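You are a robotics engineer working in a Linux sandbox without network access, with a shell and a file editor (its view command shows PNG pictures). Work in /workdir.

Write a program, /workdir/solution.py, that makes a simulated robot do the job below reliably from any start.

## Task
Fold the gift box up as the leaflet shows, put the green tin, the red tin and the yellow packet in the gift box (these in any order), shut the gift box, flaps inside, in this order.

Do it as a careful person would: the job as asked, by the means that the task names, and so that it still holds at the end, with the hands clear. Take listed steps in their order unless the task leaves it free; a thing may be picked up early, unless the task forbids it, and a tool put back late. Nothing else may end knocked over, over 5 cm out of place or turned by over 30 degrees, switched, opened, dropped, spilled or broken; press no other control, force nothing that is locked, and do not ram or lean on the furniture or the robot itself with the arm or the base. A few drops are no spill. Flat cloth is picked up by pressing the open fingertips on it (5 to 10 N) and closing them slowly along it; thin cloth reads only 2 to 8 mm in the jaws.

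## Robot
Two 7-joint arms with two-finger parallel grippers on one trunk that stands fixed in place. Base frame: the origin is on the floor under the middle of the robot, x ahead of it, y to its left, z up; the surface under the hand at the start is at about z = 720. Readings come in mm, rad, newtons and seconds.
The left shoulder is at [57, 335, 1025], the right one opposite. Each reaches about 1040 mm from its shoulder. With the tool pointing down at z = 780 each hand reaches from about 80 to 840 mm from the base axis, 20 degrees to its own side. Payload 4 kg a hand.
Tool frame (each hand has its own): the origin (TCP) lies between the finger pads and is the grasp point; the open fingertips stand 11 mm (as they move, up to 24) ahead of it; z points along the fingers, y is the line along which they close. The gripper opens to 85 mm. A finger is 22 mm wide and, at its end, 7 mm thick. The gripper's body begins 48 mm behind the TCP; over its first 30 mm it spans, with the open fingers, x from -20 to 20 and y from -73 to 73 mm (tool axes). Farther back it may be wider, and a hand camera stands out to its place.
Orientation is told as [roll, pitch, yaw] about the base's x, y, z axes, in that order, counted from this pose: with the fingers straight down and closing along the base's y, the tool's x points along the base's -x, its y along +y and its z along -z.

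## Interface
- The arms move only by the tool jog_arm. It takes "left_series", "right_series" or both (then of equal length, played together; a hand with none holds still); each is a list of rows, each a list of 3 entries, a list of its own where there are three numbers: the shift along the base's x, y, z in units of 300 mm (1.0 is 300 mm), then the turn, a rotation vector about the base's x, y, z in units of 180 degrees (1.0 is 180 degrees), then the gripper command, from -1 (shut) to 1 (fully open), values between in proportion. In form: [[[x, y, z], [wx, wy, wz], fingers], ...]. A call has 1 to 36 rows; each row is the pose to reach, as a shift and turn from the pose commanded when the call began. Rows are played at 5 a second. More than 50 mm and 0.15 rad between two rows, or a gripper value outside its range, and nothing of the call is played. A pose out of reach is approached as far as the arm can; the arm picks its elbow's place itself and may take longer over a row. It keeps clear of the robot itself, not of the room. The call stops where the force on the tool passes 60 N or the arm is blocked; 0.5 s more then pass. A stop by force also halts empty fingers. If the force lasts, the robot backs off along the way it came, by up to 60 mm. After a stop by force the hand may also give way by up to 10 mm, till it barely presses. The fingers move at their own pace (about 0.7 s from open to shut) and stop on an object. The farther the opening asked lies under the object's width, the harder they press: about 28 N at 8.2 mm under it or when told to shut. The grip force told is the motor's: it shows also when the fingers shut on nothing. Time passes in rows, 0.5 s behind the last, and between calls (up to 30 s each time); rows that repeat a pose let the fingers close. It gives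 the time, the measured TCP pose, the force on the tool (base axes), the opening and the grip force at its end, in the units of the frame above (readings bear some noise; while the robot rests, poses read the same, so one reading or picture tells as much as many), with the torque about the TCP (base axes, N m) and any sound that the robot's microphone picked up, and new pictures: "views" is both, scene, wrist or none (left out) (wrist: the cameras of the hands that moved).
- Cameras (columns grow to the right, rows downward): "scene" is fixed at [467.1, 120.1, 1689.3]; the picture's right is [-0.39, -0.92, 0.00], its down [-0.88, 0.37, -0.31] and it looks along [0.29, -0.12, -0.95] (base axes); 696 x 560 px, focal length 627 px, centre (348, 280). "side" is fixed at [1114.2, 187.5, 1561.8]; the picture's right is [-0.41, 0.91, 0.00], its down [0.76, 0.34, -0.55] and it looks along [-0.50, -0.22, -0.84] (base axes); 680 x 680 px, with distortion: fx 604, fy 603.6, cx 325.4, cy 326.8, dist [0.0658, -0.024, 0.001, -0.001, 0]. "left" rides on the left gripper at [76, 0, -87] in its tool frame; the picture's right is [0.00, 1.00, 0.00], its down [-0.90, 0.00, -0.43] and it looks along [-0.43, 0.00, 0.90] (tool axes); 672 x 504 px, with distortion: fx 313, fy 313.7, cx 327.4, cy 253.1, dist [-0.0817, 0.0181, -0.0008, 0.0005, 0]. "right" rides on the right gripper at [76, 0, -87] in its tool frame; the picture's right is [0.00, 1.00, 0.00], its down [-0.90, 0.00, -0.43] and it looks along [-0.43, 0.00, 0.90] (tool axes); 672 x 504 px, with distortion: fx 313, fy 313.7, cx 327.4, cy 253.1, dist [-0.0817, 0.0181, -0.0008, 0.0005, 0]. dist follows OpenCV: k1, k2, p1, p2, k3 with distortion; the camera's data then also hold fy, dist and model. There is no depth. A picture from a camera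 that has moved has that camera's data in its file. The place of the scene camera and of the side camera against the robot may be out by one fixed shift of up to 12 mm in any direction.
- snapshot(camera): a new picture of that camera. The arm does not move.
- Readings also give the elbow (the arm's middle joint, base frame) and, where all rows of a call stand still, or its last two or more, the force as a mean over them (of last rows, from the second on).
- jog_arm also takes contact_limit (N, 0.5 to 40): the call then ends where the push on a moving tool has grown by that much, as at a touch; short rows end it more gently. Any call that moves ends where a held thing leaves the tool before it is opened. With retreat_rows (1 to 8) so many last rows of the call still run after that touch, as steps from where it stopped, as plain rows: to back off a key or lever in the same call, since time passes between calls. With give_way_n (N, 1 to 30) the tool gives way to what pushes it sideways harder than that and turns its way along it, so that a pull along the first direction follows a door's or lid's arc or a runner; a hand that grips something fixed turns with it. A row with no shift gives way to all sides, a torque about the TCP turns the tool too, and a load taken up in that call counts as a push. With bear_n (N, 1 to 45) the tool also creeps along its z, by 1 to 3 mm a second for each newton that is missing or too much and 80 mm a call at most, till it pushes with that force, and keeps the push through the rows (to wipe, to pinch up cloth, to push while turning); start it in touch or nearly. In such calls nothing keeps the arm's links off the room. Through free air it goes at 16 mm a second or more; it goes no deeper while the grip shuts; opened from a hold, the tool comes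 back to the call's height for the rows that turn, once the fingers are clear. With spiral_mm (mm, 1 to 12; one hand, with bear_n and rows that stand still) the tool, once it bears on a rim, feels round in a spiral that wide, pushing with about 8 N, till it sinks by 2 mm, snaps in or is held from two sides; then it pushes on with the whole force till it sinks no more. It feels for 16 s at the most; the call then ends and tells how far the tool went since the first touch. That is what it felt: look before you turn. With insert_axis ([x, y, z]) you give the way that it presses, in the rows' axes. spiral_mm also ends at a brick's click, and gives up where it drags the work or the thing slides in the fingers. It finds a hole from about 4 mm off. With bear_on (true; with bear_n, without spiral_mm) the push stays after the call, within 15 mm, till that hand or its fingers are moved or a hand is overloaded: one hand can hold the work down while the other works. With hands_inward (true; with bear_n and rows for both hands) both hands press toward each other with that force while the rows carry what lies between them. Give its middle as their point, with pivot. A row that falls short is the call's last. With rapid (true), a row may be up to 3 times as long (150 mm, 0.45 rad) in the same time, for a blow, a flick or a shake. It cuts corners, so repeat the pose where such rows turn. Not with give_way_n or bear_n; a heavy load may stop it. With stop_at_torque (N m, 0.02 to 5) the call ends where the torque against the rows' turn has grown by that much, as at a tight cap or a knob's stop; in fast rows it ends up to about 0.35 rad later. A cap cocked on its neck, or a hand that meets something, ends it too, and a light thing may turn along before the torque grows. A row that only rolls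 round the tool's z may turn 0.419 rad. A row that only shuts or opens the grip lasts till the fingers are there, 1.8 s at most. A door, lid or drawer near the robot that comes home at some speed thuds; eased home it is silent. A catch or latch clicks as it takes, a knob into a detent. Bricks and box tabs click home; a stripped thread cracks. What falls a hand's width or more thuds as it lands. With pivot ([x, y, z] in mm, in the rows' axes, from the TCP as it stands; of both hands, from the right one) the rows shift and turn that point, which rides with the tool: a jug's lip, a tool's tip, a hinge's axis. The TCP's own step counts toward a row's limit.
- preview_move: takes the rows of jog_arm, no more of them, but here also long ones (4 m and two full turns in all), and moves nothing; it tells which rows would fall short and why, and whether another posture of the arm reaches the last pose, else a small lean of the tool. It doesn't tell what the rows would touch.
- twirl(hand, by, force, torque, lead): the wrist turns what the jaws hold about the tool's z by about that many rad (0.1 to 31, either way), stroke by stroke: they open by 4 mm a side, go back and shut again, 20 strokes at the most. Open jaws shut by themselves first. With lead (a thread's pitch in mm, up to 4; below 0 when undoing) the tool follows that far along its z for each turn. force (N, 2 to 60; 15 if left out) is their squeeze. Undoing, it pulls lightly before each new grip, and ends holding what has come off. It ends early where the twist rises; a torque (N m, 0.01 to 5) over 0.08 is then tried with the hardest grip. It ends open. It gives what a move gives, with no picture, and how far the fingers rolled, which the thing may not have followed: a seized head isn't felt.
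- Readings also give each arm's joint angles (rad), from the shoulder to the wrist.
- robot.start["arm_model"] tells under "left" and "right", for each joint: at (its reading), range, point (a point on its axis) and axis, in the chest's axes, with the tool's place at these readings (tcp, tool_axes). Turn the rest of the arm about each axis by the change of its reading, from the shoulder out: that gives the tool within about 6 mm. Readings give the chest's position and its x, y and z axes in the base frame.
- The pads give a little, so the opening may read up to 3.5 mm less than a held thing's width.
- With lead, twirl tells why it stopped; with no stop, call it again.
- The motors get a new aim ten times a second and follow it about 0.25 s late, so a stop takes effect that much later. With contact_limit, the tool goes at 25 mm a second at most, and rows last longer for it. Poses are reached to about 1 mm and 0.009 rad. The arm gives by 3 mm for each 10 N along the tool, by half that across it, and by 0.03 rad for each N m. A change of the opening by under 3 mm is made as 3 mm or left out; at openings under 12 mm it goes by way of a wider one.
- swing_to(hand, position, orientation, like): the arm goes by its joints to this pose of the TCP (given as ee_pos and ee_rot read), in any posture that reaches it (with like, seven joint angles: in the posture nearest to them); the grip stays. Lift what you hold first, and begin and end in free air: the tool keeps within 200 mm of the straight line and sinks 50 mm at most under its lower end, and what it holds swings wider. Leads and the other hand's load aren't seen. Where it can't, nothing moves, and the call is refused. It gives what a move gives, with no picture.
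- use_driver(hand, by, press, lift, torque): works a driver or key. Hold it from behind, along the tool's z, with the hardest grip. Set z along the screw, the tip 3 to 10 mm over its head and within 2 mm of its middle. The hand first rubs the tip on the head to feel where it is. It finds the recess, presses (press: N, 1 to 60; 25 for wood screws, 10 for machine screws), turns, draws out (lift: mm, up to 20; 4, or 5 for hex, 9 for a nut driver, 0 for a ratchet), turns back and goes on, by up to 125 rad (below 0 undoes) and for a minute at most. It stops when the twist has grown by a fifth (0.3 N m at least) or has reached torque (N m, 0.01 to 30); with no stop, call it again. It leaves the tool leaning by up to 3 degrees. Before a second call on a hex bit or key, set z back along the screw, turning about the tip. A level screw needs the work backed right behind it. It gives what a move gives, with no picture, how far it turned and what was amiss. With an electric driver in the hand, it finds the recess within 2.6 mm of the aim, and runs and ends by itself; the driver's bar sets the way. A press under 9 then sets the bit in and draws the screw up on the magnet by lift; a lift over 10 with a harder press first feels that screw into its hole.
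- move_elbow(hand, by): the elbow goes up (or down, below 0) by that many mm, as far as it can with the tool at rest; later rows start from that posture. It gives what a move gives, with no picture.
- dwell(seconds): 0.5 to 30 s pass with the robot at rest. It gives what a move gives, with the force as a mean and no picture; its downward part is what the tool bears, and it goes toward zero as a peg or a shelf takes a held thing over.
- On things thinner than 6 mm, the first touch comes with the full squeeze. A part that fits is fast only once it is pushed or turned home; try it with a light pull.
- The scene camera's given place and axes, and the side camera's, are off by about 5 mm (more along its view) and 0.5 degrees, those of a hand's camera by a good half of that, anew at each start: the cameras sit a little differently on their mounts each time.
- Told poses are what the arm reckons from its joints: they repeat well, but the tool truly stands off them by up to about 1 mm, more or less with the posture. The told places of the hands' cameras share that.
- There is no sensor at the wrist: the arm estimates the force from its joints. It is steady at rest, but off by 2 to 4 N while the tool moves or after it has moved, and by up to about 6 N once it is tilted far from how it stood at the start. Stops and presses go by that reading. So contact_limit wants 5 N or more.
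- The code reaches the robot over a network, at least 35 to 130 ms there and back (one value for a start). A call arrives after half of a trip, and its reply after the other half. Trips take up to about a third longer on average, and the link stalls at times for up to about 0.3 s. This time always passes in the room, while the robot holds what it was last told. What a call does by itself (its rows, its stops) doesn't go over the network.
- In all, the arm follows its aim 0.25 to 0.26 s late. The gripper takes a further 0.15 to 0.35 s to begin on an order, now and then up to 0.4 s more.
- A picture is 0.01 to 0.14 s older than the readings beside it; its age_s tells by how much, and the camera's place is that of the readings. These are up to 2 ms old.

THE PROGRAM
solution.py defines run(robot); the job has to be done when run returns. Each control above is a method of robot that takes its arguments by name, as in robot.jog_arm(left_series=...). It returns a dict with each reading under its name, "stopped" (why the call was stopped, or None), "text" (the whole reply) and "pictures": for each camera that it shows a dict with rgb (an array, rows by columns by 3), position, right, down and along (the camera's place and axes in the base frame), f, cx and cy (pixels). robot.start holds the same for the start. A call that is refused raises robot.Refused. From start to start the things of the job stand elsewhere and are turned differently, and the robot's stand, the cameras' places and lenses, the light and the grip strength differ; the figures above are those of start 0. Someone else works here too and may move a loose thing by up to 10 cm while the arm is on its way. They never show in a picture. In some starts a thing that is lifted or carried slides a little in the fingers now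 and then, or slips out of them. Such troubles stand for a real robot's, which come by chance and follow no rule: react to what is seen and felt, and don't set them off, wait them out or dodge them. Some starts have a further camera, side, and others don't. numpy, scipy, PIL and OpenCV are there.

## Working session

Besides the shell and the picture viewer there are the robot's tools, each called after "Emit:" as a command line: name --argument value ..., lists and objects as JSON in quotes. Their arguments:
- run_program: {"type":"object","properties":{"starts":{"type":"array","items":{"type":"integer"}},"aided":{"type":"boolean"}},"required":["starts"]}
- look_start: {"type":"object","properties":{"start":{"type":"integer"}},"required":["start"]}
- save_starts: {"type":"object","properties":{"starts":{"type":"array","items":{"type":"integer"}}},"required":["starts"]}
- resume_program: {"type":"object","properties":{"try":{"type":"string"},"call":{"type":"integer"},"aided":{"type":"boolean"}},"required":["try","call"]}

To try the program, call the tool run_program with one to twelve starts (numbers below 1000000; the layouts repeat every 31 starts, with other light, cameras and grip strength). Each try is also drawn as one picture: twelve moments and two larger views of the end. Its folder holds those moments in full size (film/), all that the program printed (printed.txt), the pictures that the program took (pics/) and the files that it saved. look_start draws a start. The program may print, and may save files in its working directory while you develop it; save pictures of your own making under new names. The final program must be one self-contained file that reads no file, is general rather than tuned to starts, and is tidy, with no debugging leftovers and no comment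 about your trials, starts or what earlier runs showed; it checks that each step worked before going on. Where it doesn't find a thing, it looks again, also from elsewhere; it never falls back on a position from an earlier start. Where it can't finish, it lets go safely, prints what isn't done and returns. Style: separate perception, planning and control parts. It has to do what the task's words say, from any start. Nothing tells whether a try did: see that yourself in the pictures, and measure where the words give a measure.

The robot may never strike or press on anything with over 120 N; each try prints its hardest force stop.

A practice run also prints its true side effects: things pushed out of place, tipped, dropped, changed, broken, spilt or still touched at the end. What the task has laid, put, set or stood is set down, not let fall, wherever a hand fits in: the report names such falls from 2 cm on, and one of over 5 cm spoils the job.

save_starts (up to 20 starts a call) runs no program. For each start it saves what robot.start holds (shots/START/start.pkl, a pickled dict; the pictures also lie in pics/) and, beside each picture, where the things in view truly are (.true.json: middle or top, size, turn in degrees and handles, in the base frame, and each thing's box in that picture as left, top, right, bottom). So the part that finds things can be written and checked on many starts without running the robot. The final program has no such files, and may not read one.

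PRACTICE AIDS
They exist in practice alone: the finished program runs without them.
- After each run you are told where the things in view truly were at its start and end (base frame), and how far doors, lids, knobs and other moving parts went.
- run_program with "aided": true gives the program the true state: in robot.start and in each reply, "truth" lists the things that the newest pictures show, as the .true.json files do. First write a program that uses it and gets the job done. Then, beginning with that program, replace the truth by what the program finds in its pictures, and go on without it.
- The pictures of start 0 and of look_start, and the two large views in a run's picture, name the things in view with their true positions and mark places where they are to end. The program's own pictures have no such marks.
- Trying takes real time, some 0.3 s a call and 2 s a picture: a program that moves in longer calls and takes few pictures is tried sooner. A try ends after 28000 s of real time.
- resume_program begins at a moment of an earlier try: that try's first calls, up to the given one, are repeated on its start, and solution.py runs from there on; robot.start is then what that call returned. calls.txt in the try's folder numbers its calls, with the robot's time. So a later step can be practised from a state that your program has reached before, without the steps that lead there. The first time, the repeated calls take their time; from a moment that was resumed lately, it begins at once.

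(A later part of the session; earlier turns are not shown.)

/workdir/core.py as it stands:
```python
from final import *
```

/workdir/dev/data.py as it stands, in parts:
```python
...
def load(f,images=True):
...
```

```bash
cd /workdir; sed -n 1,125p runs/056_start24/log.txt | cut -c1-200; cat dev/harness.py
```

```text
[4] t=4.3 swing_to right | l p=513.4,176.2,1045.3 F=-0.3,0.8,-0.1 w=85.1/0 | r p=457.6,-413.9,979.9 F=-0.2,-1.1,0.3 w=85.1/0 
[5] t=13.7 swing_to left | l p=559.5,-77.4,980.4 F=-0.5,0.2,0.3 w=85.1/0 | r p=457.7,-414.0,979.8 F=0.5,-0.5,0.3 w=85.1/0 
[6] t=14.5 jog_arm Lx1 Rx1 | l p=559.6,-77.3,980.5 F=-0.5,0.1,0.5 w=85.1/0 | r p=457.7,-414.0,979.8 F=0.5,-0.3,0.3 w=85.1/0 
[10] t=24.8 swing_to left | l p=560.0,-77.6,980.5 F=-0.9,0.8,-0.1 w=85.1/0 | r p=457.7,-414.0,979.8 F=0.5,-0.2,0.4 w=85.1/0 
[11] t=34.6 swing_to right | l p=560.0,-77.7,980.5 F=-0.9,0.7,-0.2 w=85.1/0 | r p=458.1,-413.8,979.6 F=1.0,-2.4,0.5 w=85.1/0 
[12] t=35.4 jog_arm Lx1 Rx1 | l p=560.0,-77.7,980.5 F=-1.1,0.7,-0.2 w=85.1/0 | r p=458.1,-413.8,979.5 F=1.0,-2.3,0.5 w=85.1/0 
# CAL True ['scene', 'right', 'left'] 554,-237,151 edge 388.0
# ITEM e1 green tin [538.  60. 726.] [ 157. -253.]
# ITEM e2 red tin [633.  70. 726.] [  79. -307.]
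# ITEM e3 yellow packet [733.  80. 726.] [  -5. -364.]
# TRY fold the near side 1 [15]
[16] t=53.7 swing_to left | l p=380.0,359.9,980.0 F=-0.5,0.4,0.1 w=85.1/0 | r p=458.1,-413.8,979.5 F=-0.1,0.4,-0.6 w=85.1/0 
[17] t=56.3 jog_arm Rx6 | l p=380.1,359.8,979.9 F=-1.2,-0.6,0.1 w=85.1/0 | r p=575.4,-247.6,910.9 F=-0.6,-2.1,0.5 w=0.0/30 
# GLANCE e4 True 554,-237,151
[21] t=59.0 jog_arm Rx5 | l p=380.1,359.9,979.9 F=-1.3,-0.4,0.1 w=85.1/0 | r p=575.4,-246.9,758.4 F=0.2,-1.7,0.7 w=0.0/30 
[22] t=60.5 jog_arm Rx4 | l p=379.5,360.0,980.1 F=-1.4,-0.5,0.0 w=85.1/0 | r p=575.3,-246.4,747.8 F=-7.8,-2.8,24.4 w=0.0/27 
[23] t=61.5 jog_arm Rx2 | l p=379.5,360.1,980.1 F=-1.3,-0.4,0.3 w=85.1/0 | r p=575.0,-246.4,747.7 F=-3.5,-2.7,34.0 w=0.0/26 
[24] t=77.1 swing_to left | l p=412.5,-157.7,910.2 F=-0.3,-0.5,-0.1 w=85.1/0 | r p=575.1,-246.4,747.7 F=-3.4,-2.7,34.2 w=0.0/27 
# GLANCE e5 True 554,-237,151
[27] t=79.4 jog_arm Lx7 | l p=412.6,-157.0,751.3 F=-1.1,-0.6,1.3 w=40.3/0 | r p=575.1,-246.4,747.7 F=-3.4,-2.5,34.0 w=0.0/26 
[28] t=81.0 jog_arm Lx5 | l p=417.1,-159.1,741.4 F=-0.8,-0.5,0.4 w=40.3/0 | r p=575.1,-246.4,747.7 F=-3.4,-2.5,33.9 w=0.0/27 
[29] t=82.2 jog_arm Lx3 | l p=419.7,-161.4,742.6 F=-9.0,8.6,5.3 w=40.6/2 | r p=575.1,-246.4,747.7 F=-3.0,-2.7,33.4 w=0.0/26 
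[30] t=84.8 jog_arm Lx10 | l p=425.8,-170.4,748.3 F=-0.2,0.2,0.5 w=40.3/0 | r p=575.2,-246.4,747.7 F=-3.2,-2.7,33.8 w=0.0/27 
[31] t=91.4 jog_arm Lx30 | l p=502.1,-208.5,759.7 F=-2.0,0.6,0.5 w=40.3/0 | r p=575.2,-246.4,747.7 F=-3.2,-2.5,33.8 w=0.0/27 
[32] t=104.0 dwell  | l p=502.1,-208.4,759.9 F=-2.0,0.8,0.3 w=40.3/0 | r p=575.3,-246.3,747.7 F=-3.2,-2.5,33.8 w=0.0/27 
[33] t=107.1 jog_arm Lx12 | l p=446.9,-178.4,817.7 F=-0.2,1.0,-0.6 w=40.3/0 | r p=575.3,-246.3,747.7 F=-3.0,-2.7,33.9 w=0.0/27 
[34] t=109.1 jog_arm Lx3 | l p=447.1,-178.5,910.0 F=-2.2,0.8,0.0 w=40.3/0 | r p=575.4,-246.3,747.7 F=-3.1,-2.5,33.8 w=0.0/27 
[35] t=123.8 swing_to left | l p=380.4,360.2,979.8 F=-0.8,0.1,-1.0 w=40.3/0 | r p=575.4,-246.3,747.7 F=-2.9,-2.4,33.7 w=0.0/27 
[36] t=125.2 jog_arm Rx4 | l p=380.8,360.0,979.6 F=-1.3,-0.2,-0.5 w=40.3/0 | r p=575.6,-245.8,817.5 F=-0.9,-2.1,0.1 w=0.0/30 
[37] t=126.6 jog_arm Rx3 | l p=380.8,359.9,979.6 F=-1.1,-0.1,-0.5 w=40.3/0 | r p=575.8,-246.5,910.4 F=0.0,-0.9,0.1 w=0.0/30 
[38] t=128.5 jog_arm Rx6 | l p=380.8,359.8,979.6 F=-0.7,0.5,1.1 w=40.3/0 | r p=457.9,-411.7,979.8 F=-0.1,-0.8,-0.1 w=85.1/0 
[39] t=145.7 swing_to left | l p=563.2,-78.5,979.5 F=-1.0,1.0,0.6 w=40.3/0 | r p=457.8,-411.5,979.9 F=-0.2,-0.2,0.8 w=85.1/0 
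[40] t=147.2 jog_arm Lx1 Rx1 | l p=562.2,-78.5,980.5 F=-1.3,0.1,-0.7 w=85.1/0 | r p=457.8,-411.5,979.9 F=-0.2,-0.2,0.8 w=85.1/0 
# READ e6 [43] fold the near side True 555,-236,151 NS=-2 NBE=5 NFE=1
# TRY fold the near side 2 [43]
[44] t=166.7 swing_to left | l p=380.1,359.8,980.5 F=-0.7,-0.2,0.2 w=85.1/0 | r p=457.8,-411.5,979.9 F=-0.3,-0.9,-0.5 w=85.1/0 
[45] t=169.5 jog_arm Rx7 | l p=380.2,359.8,980.4 F=-1.7,0.1,0.5 w=85.1/0 | r p=594.8,-212.5,910.3 F=0.4,-1.1,0.1 w=0.0/30 
# GLANCE e7 True 555,-236,151
[49] t=172.3 jog_arm Rx5 | l p=380.1,359.8,980.4 F=-1.7,0.6,0.3 w=85.1/0 | r p=595.2,-211.6,758.5 F=0.3,-1.2,0.1 w=0.0/30 
[50] t=173.7 jog_arm Rx4 | l p=379.6,359.9,980.6 F=-1.7,0.6,0.3 w=85.1/0 | r p=594.8,-210.8,747.9 F=-7.5,-4.8,23.5 w=0.0/27 
[51] t=174.7 jog_arm Rx2 | l p=379.6,360.0,980.6 F=-1.5,0.8,0.3 w=85.1/0 | r p=594.5,-210.8,747.9 F=-2.9,-2.7,31.1 w=0.0/27 
[52] t=190.5 swing_to left | l p=429.6,-126.0,910.3 F=-0.9,0.7,-0.1 w=85.1/0 | r p=594.6,-210.8,747.9 F=-2.6,-2.7,31.2 w=0.0/27 
# GLANCE e8 True 555,-236,151
[55] t=192.8 jog_arm Lx7 | l p=430.3,-127.1,751.3 F=-1.6,0.7,0.8 w=40.0/0 | r p=594.6,-210.8,747.9 F=-2.6,-2.7,31.4 w=0.0/27 
[56] t=194.3 jog_arm Lx5 | l p=434.0,-128.5,741.7 F=-1.6,0.5,0.4 w=40.0/0 | r p=594.6,-210.8,747.9 F=-2.5,-2.6,31.2 w=0.0/27 
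[57] t=195.6 jog_arm Lx3 | l p=437.0,-130.7,742.8 F=-9.5,8.8,5.5 w=40.3/2 | r p=594.7,-210.8,747.9 F=-2.2,-2.7,30.9 w=0.0/27 
[58] t=198.2 jog_arm Lx10 | l p=443.9,-139.8,748.5 F=-0.8,1.5,0.2 w=40.0/0 | r p=595.1,-211.1,747.9 F=-1.2,-3.1,30.3 w=0.0/27 
[59] t=204.8 jog_arm Lx30 | l p=519.6,-177.8,759.7 F=-1.2,1.7,1.1 w=40.0/0 | r p=595.2,-211.1,747.9 F=-1.0,-3.1,30.4 w=0.0/27 
[60] t=217.4 dwell  | l p=519.6,-177.7,760.0 F=-1.3,1.7,1.0 w=40.0/0 | r p=595.2,-211.0,747.9 F=-0.9,-3.0,30.3 w=0.0/27 
[61] t=221.1 jog_arm Lx12 | l p=464.6,-147.6,817.0 F=-1.9,-0.9,-1.1 w=40.0/0 | r p=595.2,-211.0,747.9 F=-0.9,-2.9,30.3 w=0.0/27 
[62] t=222.3 jog_arm Lx3 | l p=464.9,-147.0,910.4 F=-0.4,0.7,-1.5 w=40.0/0 | r p=595.2,-211.0,747.9 F=-0.7,-3.1,30.1 w=0.0/27 
[63] t=237.2 swing_to left | l p=379.8,359.9,979.8 F=-0.4,0.2,0.4 w=40.0/0 | r p=595.3,-211.0,747.9 F=-0.9,-2.9,30.0 w=0.0/27 
[64] t=238.6 jog_arm Rx4 | l p=380.6,359.8,979.5 F=-0.2,-0.6,1.0 w=40.0/0 | r p=595.6,-210.8,818.6 F=-0.9,-0.9,-1.0 w=0.0/30 
[65] t=239.8 jog_arm Rx3 | l p=380.5,359.8,979.5 F=-0.3,-0.3,0.9 w=40.0/0 | r p=595.4,-211.1,910.6 F=0.3,-0.8,-0.7 w=0.0/30 
[66] t=242.1 jog_arm Rx7 | l p=380.5,359.7,979.5 F=-2.2,0.4,0.5 w=40.0/0 | r p=458.5,-412.3,980.4 F=-0.7,-0.9,-0.2 w=85.1/0 
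[67] t=258.4 swing_to left | l p=563.1,-78.4,979.7 F=-1.9,0.4,-0.8 w=40.0/0 | r p=458.7,-412.1,980.3 F=0.7,-0.3,-0.4 w=85.1/0 
[68] t=260.1 jog_arm Lx1 Rx1 | l p=563.1,-78.3,979.5 F=-1.8,0.5,-0.9 w=85.1/0 | r p=458.7,-412.0,980.3 F=0.6,-0.3,-0.4 w=85.1/0 
# READ e9 [71] fold the near side True 555,-237,151 NS=-3 NBE=5 NFE=1
# TRY fold the near side 3 [71]
[72] t=278.9 swing_to left | l p=380.3,359.6,979.4 F=0.3,0.6,-0.3 w=85.1/0 | r p=458.7,-412.0,980.3 F=0.5,-1.1,-1.3 w=85.1/0 
[73] t=280.7 jog_arm Rx6 | l p=380.5,359.5,979.2 F=-0.2,0.7,-0.8 w=85.1/0 | r p=576.7,-245.3,910.1 F=-0.7,-0.1,0.5 w=0.0/30 
# GLANCE e10 True 555,-237,151
[77] t=282.7 jog_arm Rx5 | l p=380.3,359.6,979.3 F=-1.0,0.8,-0.5 w=85.1/0 | r p=575.8,-246.4,757.9 F=0.4,-0.5,1.0 w=0.0/29 
[78] t=284.1 jog_arm Rx4 | l p=379.9,359.7,979.5 F=-1.0,0.7,-0.4 w=85.1/0 | r p=576.7,-246.6,748.0 F=-7.6,-2.4,22.9 w=0.0/27 
[79] t=285.1 jog_arm Rx2 | l p=379.9,359.8,979.3 F=-1.0,0.9,-0.4 w=85.1/0 | r p=576.4,-246.5,747.9 F=-2.4,-1.9,34.3 w=0.0/26 
[80] t=300.8 swing_to left | l p=413.6,-157.5,910.2 F=-0.7,0.6,-0.7 w=85.1/0 | r p=576.5,-246.5,747.9 F=-2.3,-1.8,34.4 w=0.0/27 
# GLANCE e11 True 555,-237,151
[83] t=303.1 jog_arm Lx7 | l p=413.9,-157.6,750.1 F=-0.8,0.2,1.3 w=39.7/0 | r p=576.5,-246.5,747.9 F=-2.4,-1.9,34.7 w=0.0/26 
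[84] t=304.7 jog_arm Lx5 | l p=418.4,-160.2,741.7 F=-1.9,-0.6,1.5 w=39.7/0 | r p=576.5,-246.5,747.9 F=-2.3,-1.8,34.2 w=0.0/27 
[85] t=305.9 jog_arm Lx3 | l p=420.6,-161.7,741.6 F=-13.3,8.7,6.4 w=40.0/0 | r p=576.5,-246.5,747.9 F=-1.9,-2.0,33.7 w=0.0/27 
[86] t=308.6 jog_arm Lx10 | l p=421.5,-168.1,745.3 F=-8.2,6.0,0.3 w=39.7/0 | r p=576.7,-246.5,747.9 F=-1.8,-2.0,34.0 w=0.0/27 
[87] t=315.2 jog_arm Lx30 | l p=494.2,-204.7,763.5 F=-11.8,9.1,10.5 w=40.6/3 | r p=578.4,-247.5,747.7 F=0.2,-1.6,33.4 w=0.0/27 
[88] t=327.8 dwell  | l p=496.1,-205.5,761.3 F=-8.1,5.9,6.9 w=40.0/1 | r p=578.6,-247.6,747.7 F=0.4,-1.6,33.4 w=0.0/27 
[89] t=330.8 jog_arm Lx12 | l p=448.1,-178.5,817.5 F=0.2,1.4,-2.6 w=39.7/0 | r p=578.7,-247.6,747.7 F=0.3,-1.6,33.6 w=0.0/27 
[90] t=332.0 jog_arm Lx3 | l p=448.8,-178.3,909.8 F=-1.5,1.0,-0.6 w=39.7/0 | r p=578.7,-247.6,747.7 F=0.4,-1.7,33.5 w=0.0/26 
[91] t=346.7 swing_to left | l p=379.8,359.3,979.6 F=-0.9,0.5,-1.2 w=39.7/0 | r p=578.7,-247.5,747.7 F=0.3,-1.6,33.9 w=0.0/27 
[92] t=348.1 jog_arm Rx4 | l p=380.6,359.2,979.4 F=-0.7,0.3,-1.4 w=39.7/0 | r p=578.9,-246.7,818.4 F=1.1,-1.0,0.4 w=0.0/30 
[93] t=350.1 jog_arm Rx3 | l p=380.6,359.3,979.4 F=-0.9,0.3,-1.3 w=39.7/0 | r p=578.7,-247.7,909.4 F=-0.3,-0.4,0.0 w=0.0/30 
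[94] t=352.2 jog_arm Rx6 | l p=380.8,359.2,979.3 F=-1.4,0.4,-0.8 w=39.7/0 | r p=459.1,-412.1,979.7 F=0.5,-0.9,0.4 w=84.8/0 
[95] t=369.3 swing_to left | l p=558.5,-75.4,980.2 F=-1.0,1.4,-0.7 w=39.7/0 | r p=459.2,-411.9,979.4 F=0.7,-1.0,0.0 w=84.8/0 
[96] t=370.7 jog_arm Lx1 Rx1 | l p=559.4,-74.8,980.5 F=-0.9,0.5,-0.8 w=84.8/0 | r p=459.2,-411.8,979.3 F=0.8,-0.9,-0.1 w=84.8/0 
# READ e12 [99] fold the near side True 558,-238,151 NS=88 NBE=-14 NFE=-15
# TRY slide the box 1 [99]
[100] t=388.1 swing_to left | l p=380.4,359.8,980.5 F=-0.4,-0.5,-0.8 w=84.8/0 | r p=459.2,-411.8,979.3 F=0.8,-1.1,0.2 w=84.8/0 
[101] t=391.4 jog_arm Rx13 | l p=380.3,359.9,980.5 F=-0.7,-0.8,-0.6 w=84.8/0 | r p=480.4,-195.2,909.6 F=0.5,-0.1,-0.4 w=49.9/0 
# GLANCE e13 True 558,-238,151
[105] t=394.4 jog_arm Rx6 | l p=379.7,360.1,980.3 F=-0.2,-0.5,-0.7 w=84.8/0 | r p=481.1,-196.1,769.3 F=-0.3,-0.3,0.1 w=49.9/0 
[106] t=396.9 jog_arm Rx7 | l p=379.7,360.1,980.3 F=-0.4,-0.2,-0.5 w=84.8/0 | r p=480.9,-196.3,772.2 F=-1.1,-0.1,0.4 w=2.9/32 
[107] t=399.8 jog_arm Rx11 | l p=379.7,360.1,980.3 F=-0.3,-0.5,-0.6 w=84.8/0 | r p=394.4,-232.8,772.4 F=-0.5,-0.3,0.1 w=2.9/31 
[108] t=402.5 jog_arm Rx7 | l p=379.7,360.0,980.2 F=-1.0,-0.2,-1.3 w=84.8/0 | r p=394.4,-233.0,831.5 F=0.5,0.1,-1.1 w=30.1/0 
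[109] t=403.7 jog_arm Rx2 | l p=379.7,360.0,980.2 F=-1.8,-0.5,-0.7 w=84.8/0 | r p=394.0,-232.7,910.0 F=0.6,-0.8,0.8 w=30.1/0 
[110] t=406.9 jog_arm Rx13 | l p=379.7,360.0,980.3 F=-1.1,-0.6,-0.5 w=84.8/0 | r p=482.1,-433.2,980.4 F=0.5,0.5,0.0 w=85.1/0 
[111] t=421.3 swing_to left | l p=481.9,-102.6,979.9 F=-1.4,1.4,0.9 w=84.8/0 | r p=482.1,-433.3,980.4 F=0.5,-0.5,-1.4 w=85.1/0 
[112] t=422.1 jog_arm Lx1 Rx1 | l p=481.9,-102.5,980.0 F=-1.4,1.5,0.8 w=84.8/0 | r p=482.2,-433.3,980.4 F=0.6,-0.5,-1.3 w=85.1/0 
# READ e14 [115] slide the box True 482,-232,180 
# TRY fold the far side 1 [115]
[116] t=424.5 jog_arm Rx5 | l p=481.9,-102.4,980.0 F=-0.9,1.6,1.4 w=84.8/0 | r p=379.5,-560.1,980.5 F=0.6,-0.8,0.0 w=85.1/0 
[117] t=425.9 jog_arm Lx4 | l p=459.2,-231.8,910.1 F=-2.6,1.8,-0.3 w=0.0/30 | r p=380.1,-560.3,980.5 F=0.8,0.0,0.0 w=85.1/0 
# GLANCE e15 True 482,-232,180
[121] t=428.0 jog_arm Lx5 | l p=458.3,-233.0,757.8 F=-0.7,2.0,0.3 w=0.0/30 | r p=380.1,-560.3,980.4 F=0.9,-0.8,0.5 w=85.1/0 
[122] t=429.4 jog_arm Lx4 | l p=459.3,-234.4,747.4 F=-3.5,6.4,17.1 w=0.0/27 | r p=379.8,-560.2,980.7 F=0.9,-0.7,0.6 w=85.1/0 
[123] t=430.4 jog_arm Lx2 | l p=459.2,-234.2,747.2 F=-4.9,7.8,28.8 w=0.0/27 | r p=379.6,-560.0,980.8 F=0.8,-0.8,0.6 w=85.1/0 
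[124] t=431.1 jog_arm Lx1 | l p=459.0,-234.0,747.2 F=-1.1,1.6,29.3 w=0.0/27 | r p=379.7,-560.2,980.7 F=1.0,-0.8,0.6 w=85.1/0 
[125] t=431.9 jog_arm Lx1 | l p=459.0,-234.0,747.2 F=-1.4,3.3,31.4 w=0.0/27 | r p=379.6,-560.1,980.8 F=0.9,-0.7,0.7 w=85.1/0 
[126] t=434.8 jog_arm Rx11 | l p=459.0,-234.0,747.2 F=-0.8,2.9,30.7 w=0.0/27 | r p=644.2,-235.3,911.0 F=0.0,-0.7,0.4 w=40.0/0 
# GLANCE e16 True 482,-232,180
[129] t=437.2 jog_arm Rx7 | l p=459.0,-234.0,747.2 F=-1.8,4.0,32.5 w=0.0/27 | r p=643.7,-235.1,751.8 F=-0.1,-0.7,-0.9 w=40.0/0 
[130] t=439.6 jog_arm Rx5 | l p=459.0,-234.1,747.2 F=-1.7,4.0,32.7 w=0.0/26 | r p=638.6,-235.7,742.2 F=0.9,-1.2,3.1 w=40.0/0 
[131] t=440.8 jog_arm Rx3 | l p=459.0,-234.1,747.2 F=-2.2,4.4,32.9 w=0.0/27 | r p=636.0,-235.6,743.9 F=13.8,0.0,-0.3 w=40.0/0 
[132] t=443.4 jog_arm Rx10 | l p=458.8,-234.2,747.2 F=-2.4,4.0,33.1 w=0.0/28 | r p=632.1,-230.5,749.1 F=11.3,-0.3,-0.5 w=40.0/0 
[133] t=450.0 jog_arm Rx30 | l p=458.7,-234.2,747.1 F=-2.5,3.8,32.8 w=0.0/27 | r p=551.4,-232.9,766.0 F=9.4,-0.6,11.0 w=40.6/2 
[134] t=462.6 dwell  | l p=458.4,-234.3,747.1 F=-2.6,3.7,32.8 w=0.0/27 | r p=549.2,-232.9,762.9 F=7.6,-0.7,6.7 w=40.3/0 
[135] t=465.6 jog_arm Rx12 | l p=458.4,-234.3,747.1 F=-2.4,3.6,32.5 w=0.0/28 | r p=603.5,-233.4,817.3 F=-0.1,-1.4,0.0 w=40.0/0 
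[136] t=466.8 jog_arm Rx3 | l p=458.4,-234.4,747.1 F=-2.5,3.6,32.7 w=0.0/27 | r p=602.8,-233.2,910.0 F=0.7,-1.2,-0.4 w=40.0/0 
[137] t=470.3 jog_arm Rx11 | l p=458.5,-234.4,747.1 F=-2.6,3.8,32.9 w=0.0/27 | r p=381.3,-559.6,980.1 F=0.2,0.0,-0.1 w=40.0/0 
[138] t=471.7 jog_arm Lx4 | l p=458.6,-233.9,817.3 F=-0.5,0.4,-1.2 w=0.0/29 | r p=381.4,-559.9,979.4 F=0.3,-0.3,0.5 w=40.0/0 
[139] t=472.9 jog_arm Lx3 | l p=458.5,-234.4,910.2 F=0.6,1.1,-0.6 w=0.0/30 | r p=381.5,-559.9,979.4 F=0.2,-0.3,0.5 w=40.0/0 
[140] t=474.5 jog_arm Lx4 | l p=482.8,-102.5,980.1 F=-1.0,-0.2,-0.2 w=85.1/0 | r p=381.6,-559.7,979.4 F=0.1,-0.2,0.0 w=40.0/0 
[141] t=476.9 jog_arm Rx5 | l p=482.5,-102.4,980.0 F=-1.8,0.5,-0.6 w=85.1/0 | r p=479.9,-433.4,980.4 F=-0.5,-1.0,-0.3 w=85.1/0 
[142] t=478.4 jog_arm Lx1 Rx1 | l p=482.5,-102.4,980.0 F=-1.9,0.5,-0.5 w=85.1/0 | r p=480.6,-432.5,979.6 F=0.8,-0.3,0.1 w=85.1/0 
# READ e17 [145] fold the far side True 483,-234,179 FS=90 FBE=-18 FFE=-17
# TRY fold the near back ear 1 [145]
[146] t=481.7 jog_arm Rx5 | l p=482.5,-102.3,980.0 F=-1.4,0.0,-0.4 w=85.1/0 | r p=379.6,-560.4,980.2 F=0.4,-0.1,1.1 w=85.1/0 
[147] t=492.7 swing_to left | l p=515.4,-186.1,910.7 F=-2.3,0.6,0.2 w=85.1/0 | r p=380.1,-559.9,979.9 F=0.4,0.7,0.3 w=85.1/0 
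# GLANCE e18 True 483,-234,179
import sys; sys.path.insert(0,'/workdir')
import numpy as np, core
from core import *
NAMES={'right side':'near side','left side':'far side','right back ear':'near back ear','left back ear':'far back ear','right front ear':'near front ear','left front ear':'far front ear','front wall':'front','wall top':'top','inner wall':'inner','back wall':'back','lid':'lid','lid flap':'flap','right lid wing':'near wing','left lid wing':'far wing'}
SH={v:''.join(w[0] for w in v.split()).upper() if ' ' in v else v for v in NAMES.values()}
class Spy:
    """counts calls and collects truth"""
    def __init__(s,robot,n0=0):
        s._r=robot; s.start=robot.start; s.Refused=robot.Refused; s.n=n0; s.truth={}; s.fresh=set(); s.take(robot.start)
    def take(s,r):
        if r.get('truth'):
            for x in r['truth']: s.truth[x['name']]=x; s.fresh.add(x['name'])
    def __getattr__(s,k):
        f=getattr(s._r,k)
        def g(**a):
            s.n+=1; r=f(**a); s.take(r)
            if k!='snapshot' and 'left_ee_pos' in r:
                fm=lambda v:','.join(f'{x:.1f}' for x in v)
                who=' '.join(f"{h[0].upper()}x{len(a[h+'_series'])}" for h in HANDS if h+'_series' in a) or a.get('hand','')
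                with open('log.txt','a') as o: o.write(f"[{s.n}] t={r['time_s']:.1f} {k} {who} "+' '.join(f"| {h[0]} p={fm(r[h+'_ee_pos'])} F={fm(r[h+'_contact_force'])} w={r[h+'_width']:.1f}/{r[h+'_grasp_force']:.0f}" for h in HANDS)+f" {(r.get('stopped') or '')[:90]}\n")
            for l in r['text'].split('\n'):
                if 'sound' in l or 'click' in l or 'thud' in l: print(f'[{s.n}]',l[:100])
            if r.get('stopped'): print(f'[{s.n}] STOP',r['stopped'][:110])
            return r
        return g
    def box(s,snap=True,cams=('scene','side')):
        if snap:
            s.fresh=set()
            for c in cams:
                if c!='side' or s.side: s.snapshot(camera=c)
        b=s.truth['gift box']
        return Box(b['centre'][0],b['centre'][1],b['yaw'],{v:s.truth['gift box '+k]['now'] for k,v in NAMES.items() if 'gift box '+k in s.truth})
    side=True; brief=True
    def show(s,tag,hands=None,snap=True,cams=('scene','side')):
        b=s.box(snap,cams); f=lambda v:','.join(f'{x:.0f}' for x in v)
        print(f"[{s.n}] {tag}:",f"{b.x:.0f},{b.y:.0f},{b.yaw:.0f} t"+str(s.truth["gift box"]["tilt"]),' '.join(f"{SH[v]}={b.angles[v]:.0f}{'' if 'gift box '+k in s.fresh else '?'}" for k,v in NAMES.items() if abs(b.angles[v])>1 and not (s.brief and ('side' in v or 'ear' in v.split()) and abs(b.angles[v]-90)<3.5)),
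              *([f"| {h[0]} F={f(hands.force(h))} e={f(hands.measured(h)[0]-hands.aim[h][0])} w={hands.opening(h):.0f}/{hands.reading[h+'_grasp_force']:.0f}" for h in HANDS] if hands else []))
        return b

class TrueEyes:
    """truth instead of perception; records every look"""
    def __init__(s,spy,hands,save=True): s.spy=spy; s.hands=hands; s.k=0; s.save=save; s.tag=''
    def shoot(s):
        import pickle
        s.spy.fresh=set(); pics={}
        for c in ('scene','side','left','right'):
            if c in s.spy.start.get('pictures',{}) or c!='side' or s.spy.side:
                try: p=s.spy.snapshot(camera=c)['pictures'][c]
                except s.spy.Refused: s.spy.side=False; continue
                pics[c]={k:v for k,v in p.items() if k!='rgb'}; pics[c]['call']=s.spy.n
        if s.save:
            rd={k:v for k,v in s.hands.reading.items() if k not in('pictures','truth')}
            pickle.dump(dict(pics=pics,reading=rd,truth=dict(s.spy.truth),fresh=s.spy.fresh,tag=s.tag),open(f'look{s.spy.n:04d}.pkl','wb'))
        s.k+=1
    last=None
    def box(s):
        if s.last is not s.hands.reading: s.shoot()
        s.last=s.hands.reading
        b=s.spy.box(False)
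        cur={n:np.array(s.spy.truth[n]['centre'][:2]) for n in ['gift box',*Item.SIZES] if n in s.spy.truth}
        for n,p in cur.items():
            if n in s.prev and np.linalg.norm(p-s.prev[n])>20: print(f'[{s.spy.n}] MOVED {n} {s.prev[n]} -> {p} during {s.tag}')
        s.prev=cur
        return b
    prev={}
    def item(s,name):
        b=s.box(); t=s.spy.truth[name]
        return Item(name,vec(*t['centre'][:2],t['foot_top_z'][0]),t['yaw']),b
    def items_line(s):
        b=s.spy.box(False)
        return ' '.join('%s(%.0f,%.0f,%.0f y%.0f t%s)'%(n[0],*b.local(vec(*t['centre'][:2],t['foot_top_z'][0])),t['yaw']-b.yaw,t['tilt']) for n in Item.SIZES for t in [s.spy.truth.get(n)] if t)
```

```bash
cd /workdir; cat > dev/edge_stats.py <<'E'
import re,glob,sys,numpy as np
def parse(l):
    m=re.match(r'\[(\d+)\] t=([\d.]+) (\w+) (.*?)\| l p=(\S+) F=(\S+) w=(\S+) \| r p=(\S+) F=(\S+) w=(\S+)',l)
    if not m: return None
    f=lambda s:np.array([float(x) for x in s.split(',')])
    return dict(n=int(m[1]),k=m[3],who=m[4].strip(),L=(f(m[5]),f(m[6])),R=(f(m[8]),f(m[9])))
rows=[]
for d in sum((sorted(glob.glob(f'runs/{p}_*')) for p in sys.argv[1:]),[]):
    try: lines=open(d+'/log.txt').read().split('\n')
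    except: continue
    what=None; seq=[]
    for l in lines:
        if l.startswith('# TRY'): what=l[6:].split('[')[0]; seq=[]
        p=parse(l)
        if p: seq.append(p)
        if l.startswith('# READ') and what and any(w in what for w in('side','wing','flap','inner wall')):
            for i,p in enumerate(seq):
                if p['k']=='dwell' and i>=5 and seq[i-2]['who'][1:]=='x10':
                    h=seq[i-2]['who'][0]
                    e,a,b,c,dd=[s[h] for s in seq[i-5:i]]
                    ok=np.linalg.norm(dd[1]-e[1])>4
                    rows.append((ok,d[5:],what,h,e[0][2],a[0][2],b[0][2]-a[0][2],a[1][2]-e[1][2],b[1][2]-e[1][2],np.linalg.norm((b[1]-a[1])[:2]),np.linalg.norm((c[1]-a[1])[:2]),l.split()[-3:]))
            what=None
for r in rows:
    if not r[0] or r[10]<4: print(*[f'{x:.1f}' if isinstance(x,float) else x for x in r])
A=np.array([r[4:11] for r in rows if r[0]]); print(len(rows),len(A)); print(np.percentile(A,[0,5,25,50,75,95,100],axis=0).round(1))
E
python dev/edge_stats.py 055 056
```

```text
False 055_start12 raise the inner wall 1  L 750.7 742.5 -0.1 3.8 7.1 10.3 11.2 ['-0.5,-0.8,0.0', 'front=1/0', 'top=70/72']
False 055_start12 fold the near wing 1  R 750.2 741.4 -0.2 -0.3 1.2 11.2 8.8 ['err', '-0.4,-0.8,0.3', 'NW=95/97']
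False 055_start13 raise the inner wall 1  L 750.8 742.3 0.3 1.7 4.5 10.4 9.7 ['0.8,-0.3,0.4', 'front=-2/0', 'top=72/70']
False 055_start14 raise the inner wall 1  L 751.0 741.9 0.7 -1.5 3.1 8.6 11.3 ['-0.7,0.0,-0.1', 'front=-2/0', 'top=4/2']
False 055_start14 raise the inner wall 2  L 751.0 741.7 -0.1 0.0 2.1 9.4 10.0 ['-0.7,-0.1,-0.1', 'front=-1/0', 'top=74/70']
False 055_start16 raise the inner wall 1  L 750.9 742.4 0.1 2.1 4.6 11.0 10.6 ['-0.5,-0.6,-0.1', 'front=-3/0', 'top=73/71']
False 055_start17 fold the near wing 1  R 750.5 741.5 -0.1 -1.3 0.0 8.2 8.0 ['err', '0.5,-1.2,-0.4', 'NW=97/98']
False 055_start17 fold the far wing 1  R 750.6 743.0 1.5 1.8 -1.6 12.9 11.4 ['err', '0.3,-1.4,-0.8', 'FW=97/96']
False 055_start17 fold the flap 1  R 750.0 742.5 -0.1 1.1 1.5 10.7 11.4 ['err', '0.5,-1.2,-0.8', 'flap=56/57']
False 056_start18 fold the near wing 1  R 750.9 741.2 0.0 0.3 3.5 12.1 8.8 ['True', '485,-68,180', 'NW=97']
False 056_start18 fold the flap 1  R 750.6 742.1 0.3 1.1 1.5 13.4 9.8 ['True', '487,-69,180', 'flap=54']
False 056_start19 raise the inner wall 1  L 750.7 742.5 -0.2 2.2 5.8 10.3 10.3 ['481,-224,180', 'front=-1', 'top=73']
False 056_start19 fold the near wing 1  R 750.4 740.8 0.8 0.2 1.8 10.9 9.9 ['True', '483,-68,181', 'NW=98']
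False 056_start20 fold the near wing 1  R 750.8 740.8 0.3 0.6 2.1 11.5 7.7 ['True', '529,-67,181', 'NW=96']
False 056_start20 fold the far wing 1  R 750.8 742.5 1.4 -0.2 -0.9 11.8 11.1 ['True', '530,-69,180', 'FW=97']
False 056_start21 raise the inner wall 1  L 751.0 742.1 0.4 -0.2 3.0 10.6 8.9 ['529,-225,180', 'front=0', 'top=68']
False 056_start24 fold the near side 1  L 751.3 741.4 1.2 -0.9 4.0 12.2 0.9 ['NS=-2', 'NBE=5', 'NFE=1']
False 056_start24 fold the near side 2  L 751.3 741.7 1.1 -0.4 4.7 11.5 1.3 ['NS=-3', 'NBE=5', 'NFE=1']
False 056_start24 raise the inner wall 1  L 751.0 742.6 1.7 3.1 4.3 1.8 0.5 ['483,-237,179', 'front=-1', 'top=0']
False 056_start24 raise the inner wall 2  L 751.2 741.7 0.4 0.3 3.2 11.4 0.9 ['483,-237,179', 'front=-1', 'top=0']
False 056_start24 fold the near wing 1  R 750.4 741.4 -0.6 -0.5 1.5 8.9 7.8 ['True', '486,-104,181', 'NW=97']
False 056_start25 raise the inner wall 1  L 750.2 742.3 0.0 -0.3 4.0 10.3 9.2 ['527,-223,180', 'front=-2', 'top=72']
False 056_start25 fold the near wing 1  R 750.6 741.5 -0.3 -3.0 0.7 11.4 8.2 ['True', '531,-66,181', 'NW=96']
False 056_start25 fold the far wing 1  R 750.7 742.4 1.7 -1.1 -0.2 11.6 12.3 ['True', '531,-67,181', 'FW=97']
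False 056_start25 fold the flap 1  R 750.6 742.1 0.4 -1.5 0.0 9.6 8.4 ['True', '532,-67,181', 'flap=56']
False 056_start27 raise the inner wall 1  L 750.9 742.6 -0.1 1.4 6.5 12.1 8.8 ['483,-224,179', 'front=2', 'top=69']
False 056_start27 fold the near wing 1  R 750.4 740.8 0.3 -0.8 0.1 6.7 7.8 ['True', '487,-69,180', 'NW=99']
False 056_start27 fold the flap 1  R 749.8 742.6 0.1 2.1 0.8 11.9 9.2 ['True', '489,-71,180', 'flap=57']
False 056_start29 fold the far wing 1  R 750.7 742.5 1.5 1.0 -0.6 11.6 10.2 ['True', '583,-70,181', 'FW=100']
False 056_start29 fold the flap 1  R 751.1 742.5 0.2 -0.7 1.6 9.7 8.3 ['True', '585,-70,181', 'flap=54']
False 056_start30 fold the near wing 1  R 750.6 741.4 -0.1 -1.4 0.9 6.5 8.2 ['True', '530,-67,181', 'NW=99']
101 70
[[ 7.499e+02  7.413e+02 -1.000e+00 -1.600e+00 -2.200e+00  5.400e+00
   6.700e+00]
 [ 7.500e+02  7.414e+02 -3.000e-01 -3.000e-01 -1.300e+00  7.300e+00
   7.600e+00]
 [ 7.504e+02  7.422e+02  0.000e+00  1.100e+00  3.000e-01  9.500e+00
   9.100e+00]
 [ 7.508e+02  7.424e+02  2.000e-01  2.200e+00  1.800e+00  1.120e+01
   1.030e+01]
 [ 7.511e+02  7.425e+02  1.400e+00  2.900e+00  4.200e+00  1.220e+01
   1.120e+01]
 [ 7.515e+02  7.429e+02  2.000e+00  3.800e+00  6.300e+00  1.350e+01
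   1.240e+01]
 [ 7.518e+02  7.431e+02  2.300e+00  4.000e+00  8.400e+00  1.470e+01
   1.280e+01]]
```

```bash
cd /workdir; ls dev/*.png start0/pics | head -40; cat > dev/leaf.py <<'E'
import cv2,numpy as np,glob,json
fs=sorted(glob.glob('runs/056_start24/film/00*'))
print(fs)
E
python dev/leaf.py; cat shots/24/pics/*scene.true.json 2>/dev/null | head -c 1500; ls shots/24/pics
```

```text
dev/a.png
dev/b.png
dev/c.png

start0/pics:
000_left.json
000_left.png
000_right.json
000_right.png
000_scene.json
000_scene.png
000_side.json
000_side.png
['runs/056_start24/film/00_0s.png']
{"time_s": 0.0, "things": [{"name": "gift box", "centre": [555.0, -235.0, 721.0], "size": [173.0, 153.0, 3.0], "yaw": 152.0, "tilt": 0, "foot_top_z": [720.0, 723.0], "box": [269, 259, 353, 347]}, {"name": "green tin", "centre": [538.0, 61.0, 735.0], "size": [56.0, 56.0, 18.0], "yaw": 96.0, "tilt": 0, "foot_top_z": [726.0, 744.0], "box": [429, 210, 458, 239]}, {"name": "gift box inside", "top": [554.0, -237.0, 723.0], "size": [146.0, 116.0], "yaw": 152.0}, {"name": "red tin", "centre": [633.0, 72.0, 735.0], "size": [56.0, 56.0, 18.0], "yaw": 96.0, "tilt": 0, "foot_top_z": [726.0, 744.0], "box": [459, 246, 490, 276]}, {"name": "yellow packet", "centre": [732.0, 83.0, 735.0], "size": [78.0, 54.0, 18.0], "yaw": 96.0, "tilt": 0, "foot_top_z": [726.0, 744.0], "box": [482, 279, 535, 326]}, {"name": "gift box back wall", "centre": [505.0, -326.0, 721.0], "moves": "turns", "axis": [-0.88, 0.48, 0.0], "pivot": [518.0, -303.0, 721.0], "now": -0.0, "shut_open": [90.0, 0.0], "box": [239, 259, 274, 347]}, {"name": "gift box right back ear", "centre": [406.0, -272.0, 721.0], "handles": [[399.0, -294.0, 721.0]], "moves": "turns", "axis": [-0.88, 0.48, 0.0], "pivot": [420.0, -246.0, 721.0], "now": 0.0, "shut_open":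 [90.0, 0.0], "box": [245, 235, 277, 258]}, {"name": "gift box right side", "centre": [455.0, -182.0, 721.0], "moves": "turns", "axis": [0.48, 0.88, 0.0], "pivot": [479.0, -194.0, 721.0], "now": -0.0, "shut_open": [90.0, 0.0], "box": [275, 234, 352, 259]}, {"name": "gift box right l000_left.json
000_left.png
000_left.true.json
000_right.json
000_right.png
000_right.true.json
000_scene.json
000_scene.png
000_scene.true.json
000_side.json
000_side.png
000_side.true.json
```

```bash
cd /workdir; python - <<'E'
import cv2
im=cv2.imread('runs/056_start24/film/00_0s.png'); print(im.shape)
c=im[340:560,240:600]
c=cv2.resize(c,None,fx=3.2,fy=3.2,interpolation=cv2.INTER_CUBIC)
im2=cv2.imread('shots/0/pics/000_side.png') 
cv2.imwrite('dev/a.png',cv2.rotate(c,cv2.ROTATE_180))
E
cat dev/lib.py | head -60
```

```text
(400, 640, 3)
import numpy as np, cv2, pickle, json
from scipy.spatial.transform import Rotation as Rot, Slerp
R0=np.diag([-1.,1.,-1.])
def rpy2R(r): return Rot.from_euler('xyz',r).as_matrix()@R0
def R2rpy(R): return Rot.from_matrix(R@R0).as_euler('xyz')
def rv(v): return Rot.from_rotvec(v).as_matrix()
def Rz(d): return rv([0,0,np.radians(d)])
def Rx(d): return rv([np.radians(d),0,0])
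def Ry(d): return rv([0,np.radians(d),0])
def g2w(w): return float(np.clip(w/42.5-1,-1,1))
class Bot:
    def __init__(s,robot):
        s.r=robot; s.last=robot.start; s.cmd={}; s.n=0
        for h in('left','right'):
            s.sync(h); s.cmd[h][2]=85. if s.last[h+'_width']>83 else (0. if s.last[h+'_width']<5 else s.last[h+'_width'])
        s.truth={}
        s.upd(robot.start)
    def upd(s,r):
        if 'time_s' in r and 'left_ee_pos' in r: s.last=r
        t=r.get('truth')
        if t:
            s.fresh=set()
            if isinstance(t,dict): t=t.get('things',t)
            for x in t: s.truth[x['name']]=x; s.fresh.add(x['name'])
    def meas(s,h): return np.array(s.last[h+'_ee_pos'],float),rpy2R(s.last[h+'_ee_rot'])
    def sync(s,h):
        p,R=s.meas(h); w=s.cmd[h][2] if h in s.cmd else 85.
        s.cmd[h]=[p,R,w]
    def dense(s,h,wps,step,ang):
        p,R,w=s.cmd[h]; out=[]
        for q in wps:
            p1=np.array(q[0],float); R1=R if q[1] is None else q[1]; w1=w if len(q)<3 or q[2] is None else q[2]
            d=Rot.from_matrix(R1@R.T).as_rotvec()
            n=max(1,int(np.ceil(max(np.linalg.norm(p1-p)/step,np.linalg.norm(d)/ang))))
            for k in range(1,n+1): out.append((p+(p1-p)*k/n,rv(d*k/n)@R,w1))
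            p,R,w=p1,R1,w1
        return out
    def go(s,left=None,right=None,step=40,ang=0.13,**kw):
        P={h:s.dense(h,w,step,ang) for h,w in(('left',left),('right',right)) if w}
        n=max(len(v) for v in P.values())
        for h in P: P[h]+=[P[h][-1]]*(n-len(P[h]))
        i=0
        while i<n:
            m=min(36,n-i)
            for h in P:
                for k in range(m):
                    if Rot.from_matrix(P[h][i+k][1]@s.cmd[h][1].T).magnitude()>2.9: m=k;break
            a={}
            for h in P:
                p,R,w=s.cmd[h]
                a[h+'_series']=[[((q-p)/300).tolist(),(Rot.from_matrix(Q@R.T).as_rotvec()/np.pi).tolist(),g2w(x)] for q,Q,x in P[h][i:i+m]]
            r=s.r.jog_arm(**a,**kw); s.upd(r); s.n+=1
            for h in P: s.cmd[h]=list(P[h][i+m-1])
            if 'short' in r['text'] or 'reach' in r['text']:
                print('SHORT',[l for l in r['text'].split('\n') if 'short' in l or 'reach' in l])
                for h in P: s.sync(h)
                return r
            if r['stopped']:
                print('STOPPED',r['stopped'][:90])
                for h in P: s.sync(h)
```

View /workdir/dev/a.png

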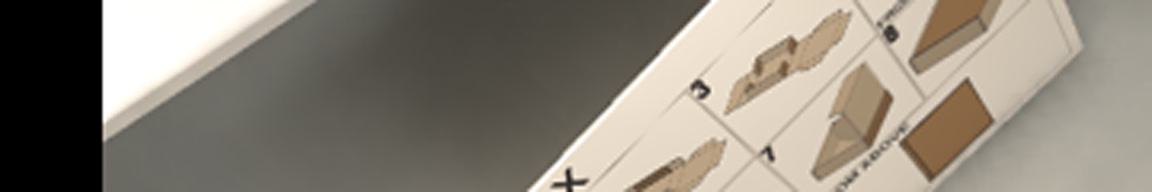

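```bash
cd /workdir; python - <<'E'
import cv2,json,glob
for f in sorted(glob.glob('shots/*/pics/*.true.json'))[:200]:
    t=json.load(open(f))
    for x in t['things']:
        if 'leaf' in x['name'] and 'box' in x:
            b=x['box']; print(f,x['name'],b,(b[2]-b[0])*(b[3]-b[1]))
E
python - <<'E'
import cv2,numpy as np
ims=[cv2.imread(f'/workdir/shots/{s}/pics/000_scene.png') for s in (0,2,5,9)]
ims=[cv2.resize(i,(696,560)) for i in ims if i is not None]
cv2.imwrite('/workdir/dev/a.png',np.vstack([np.hstack(ims[:2]),np.hstack(ims[2:4])]))
E
```

```text
(no output)
```

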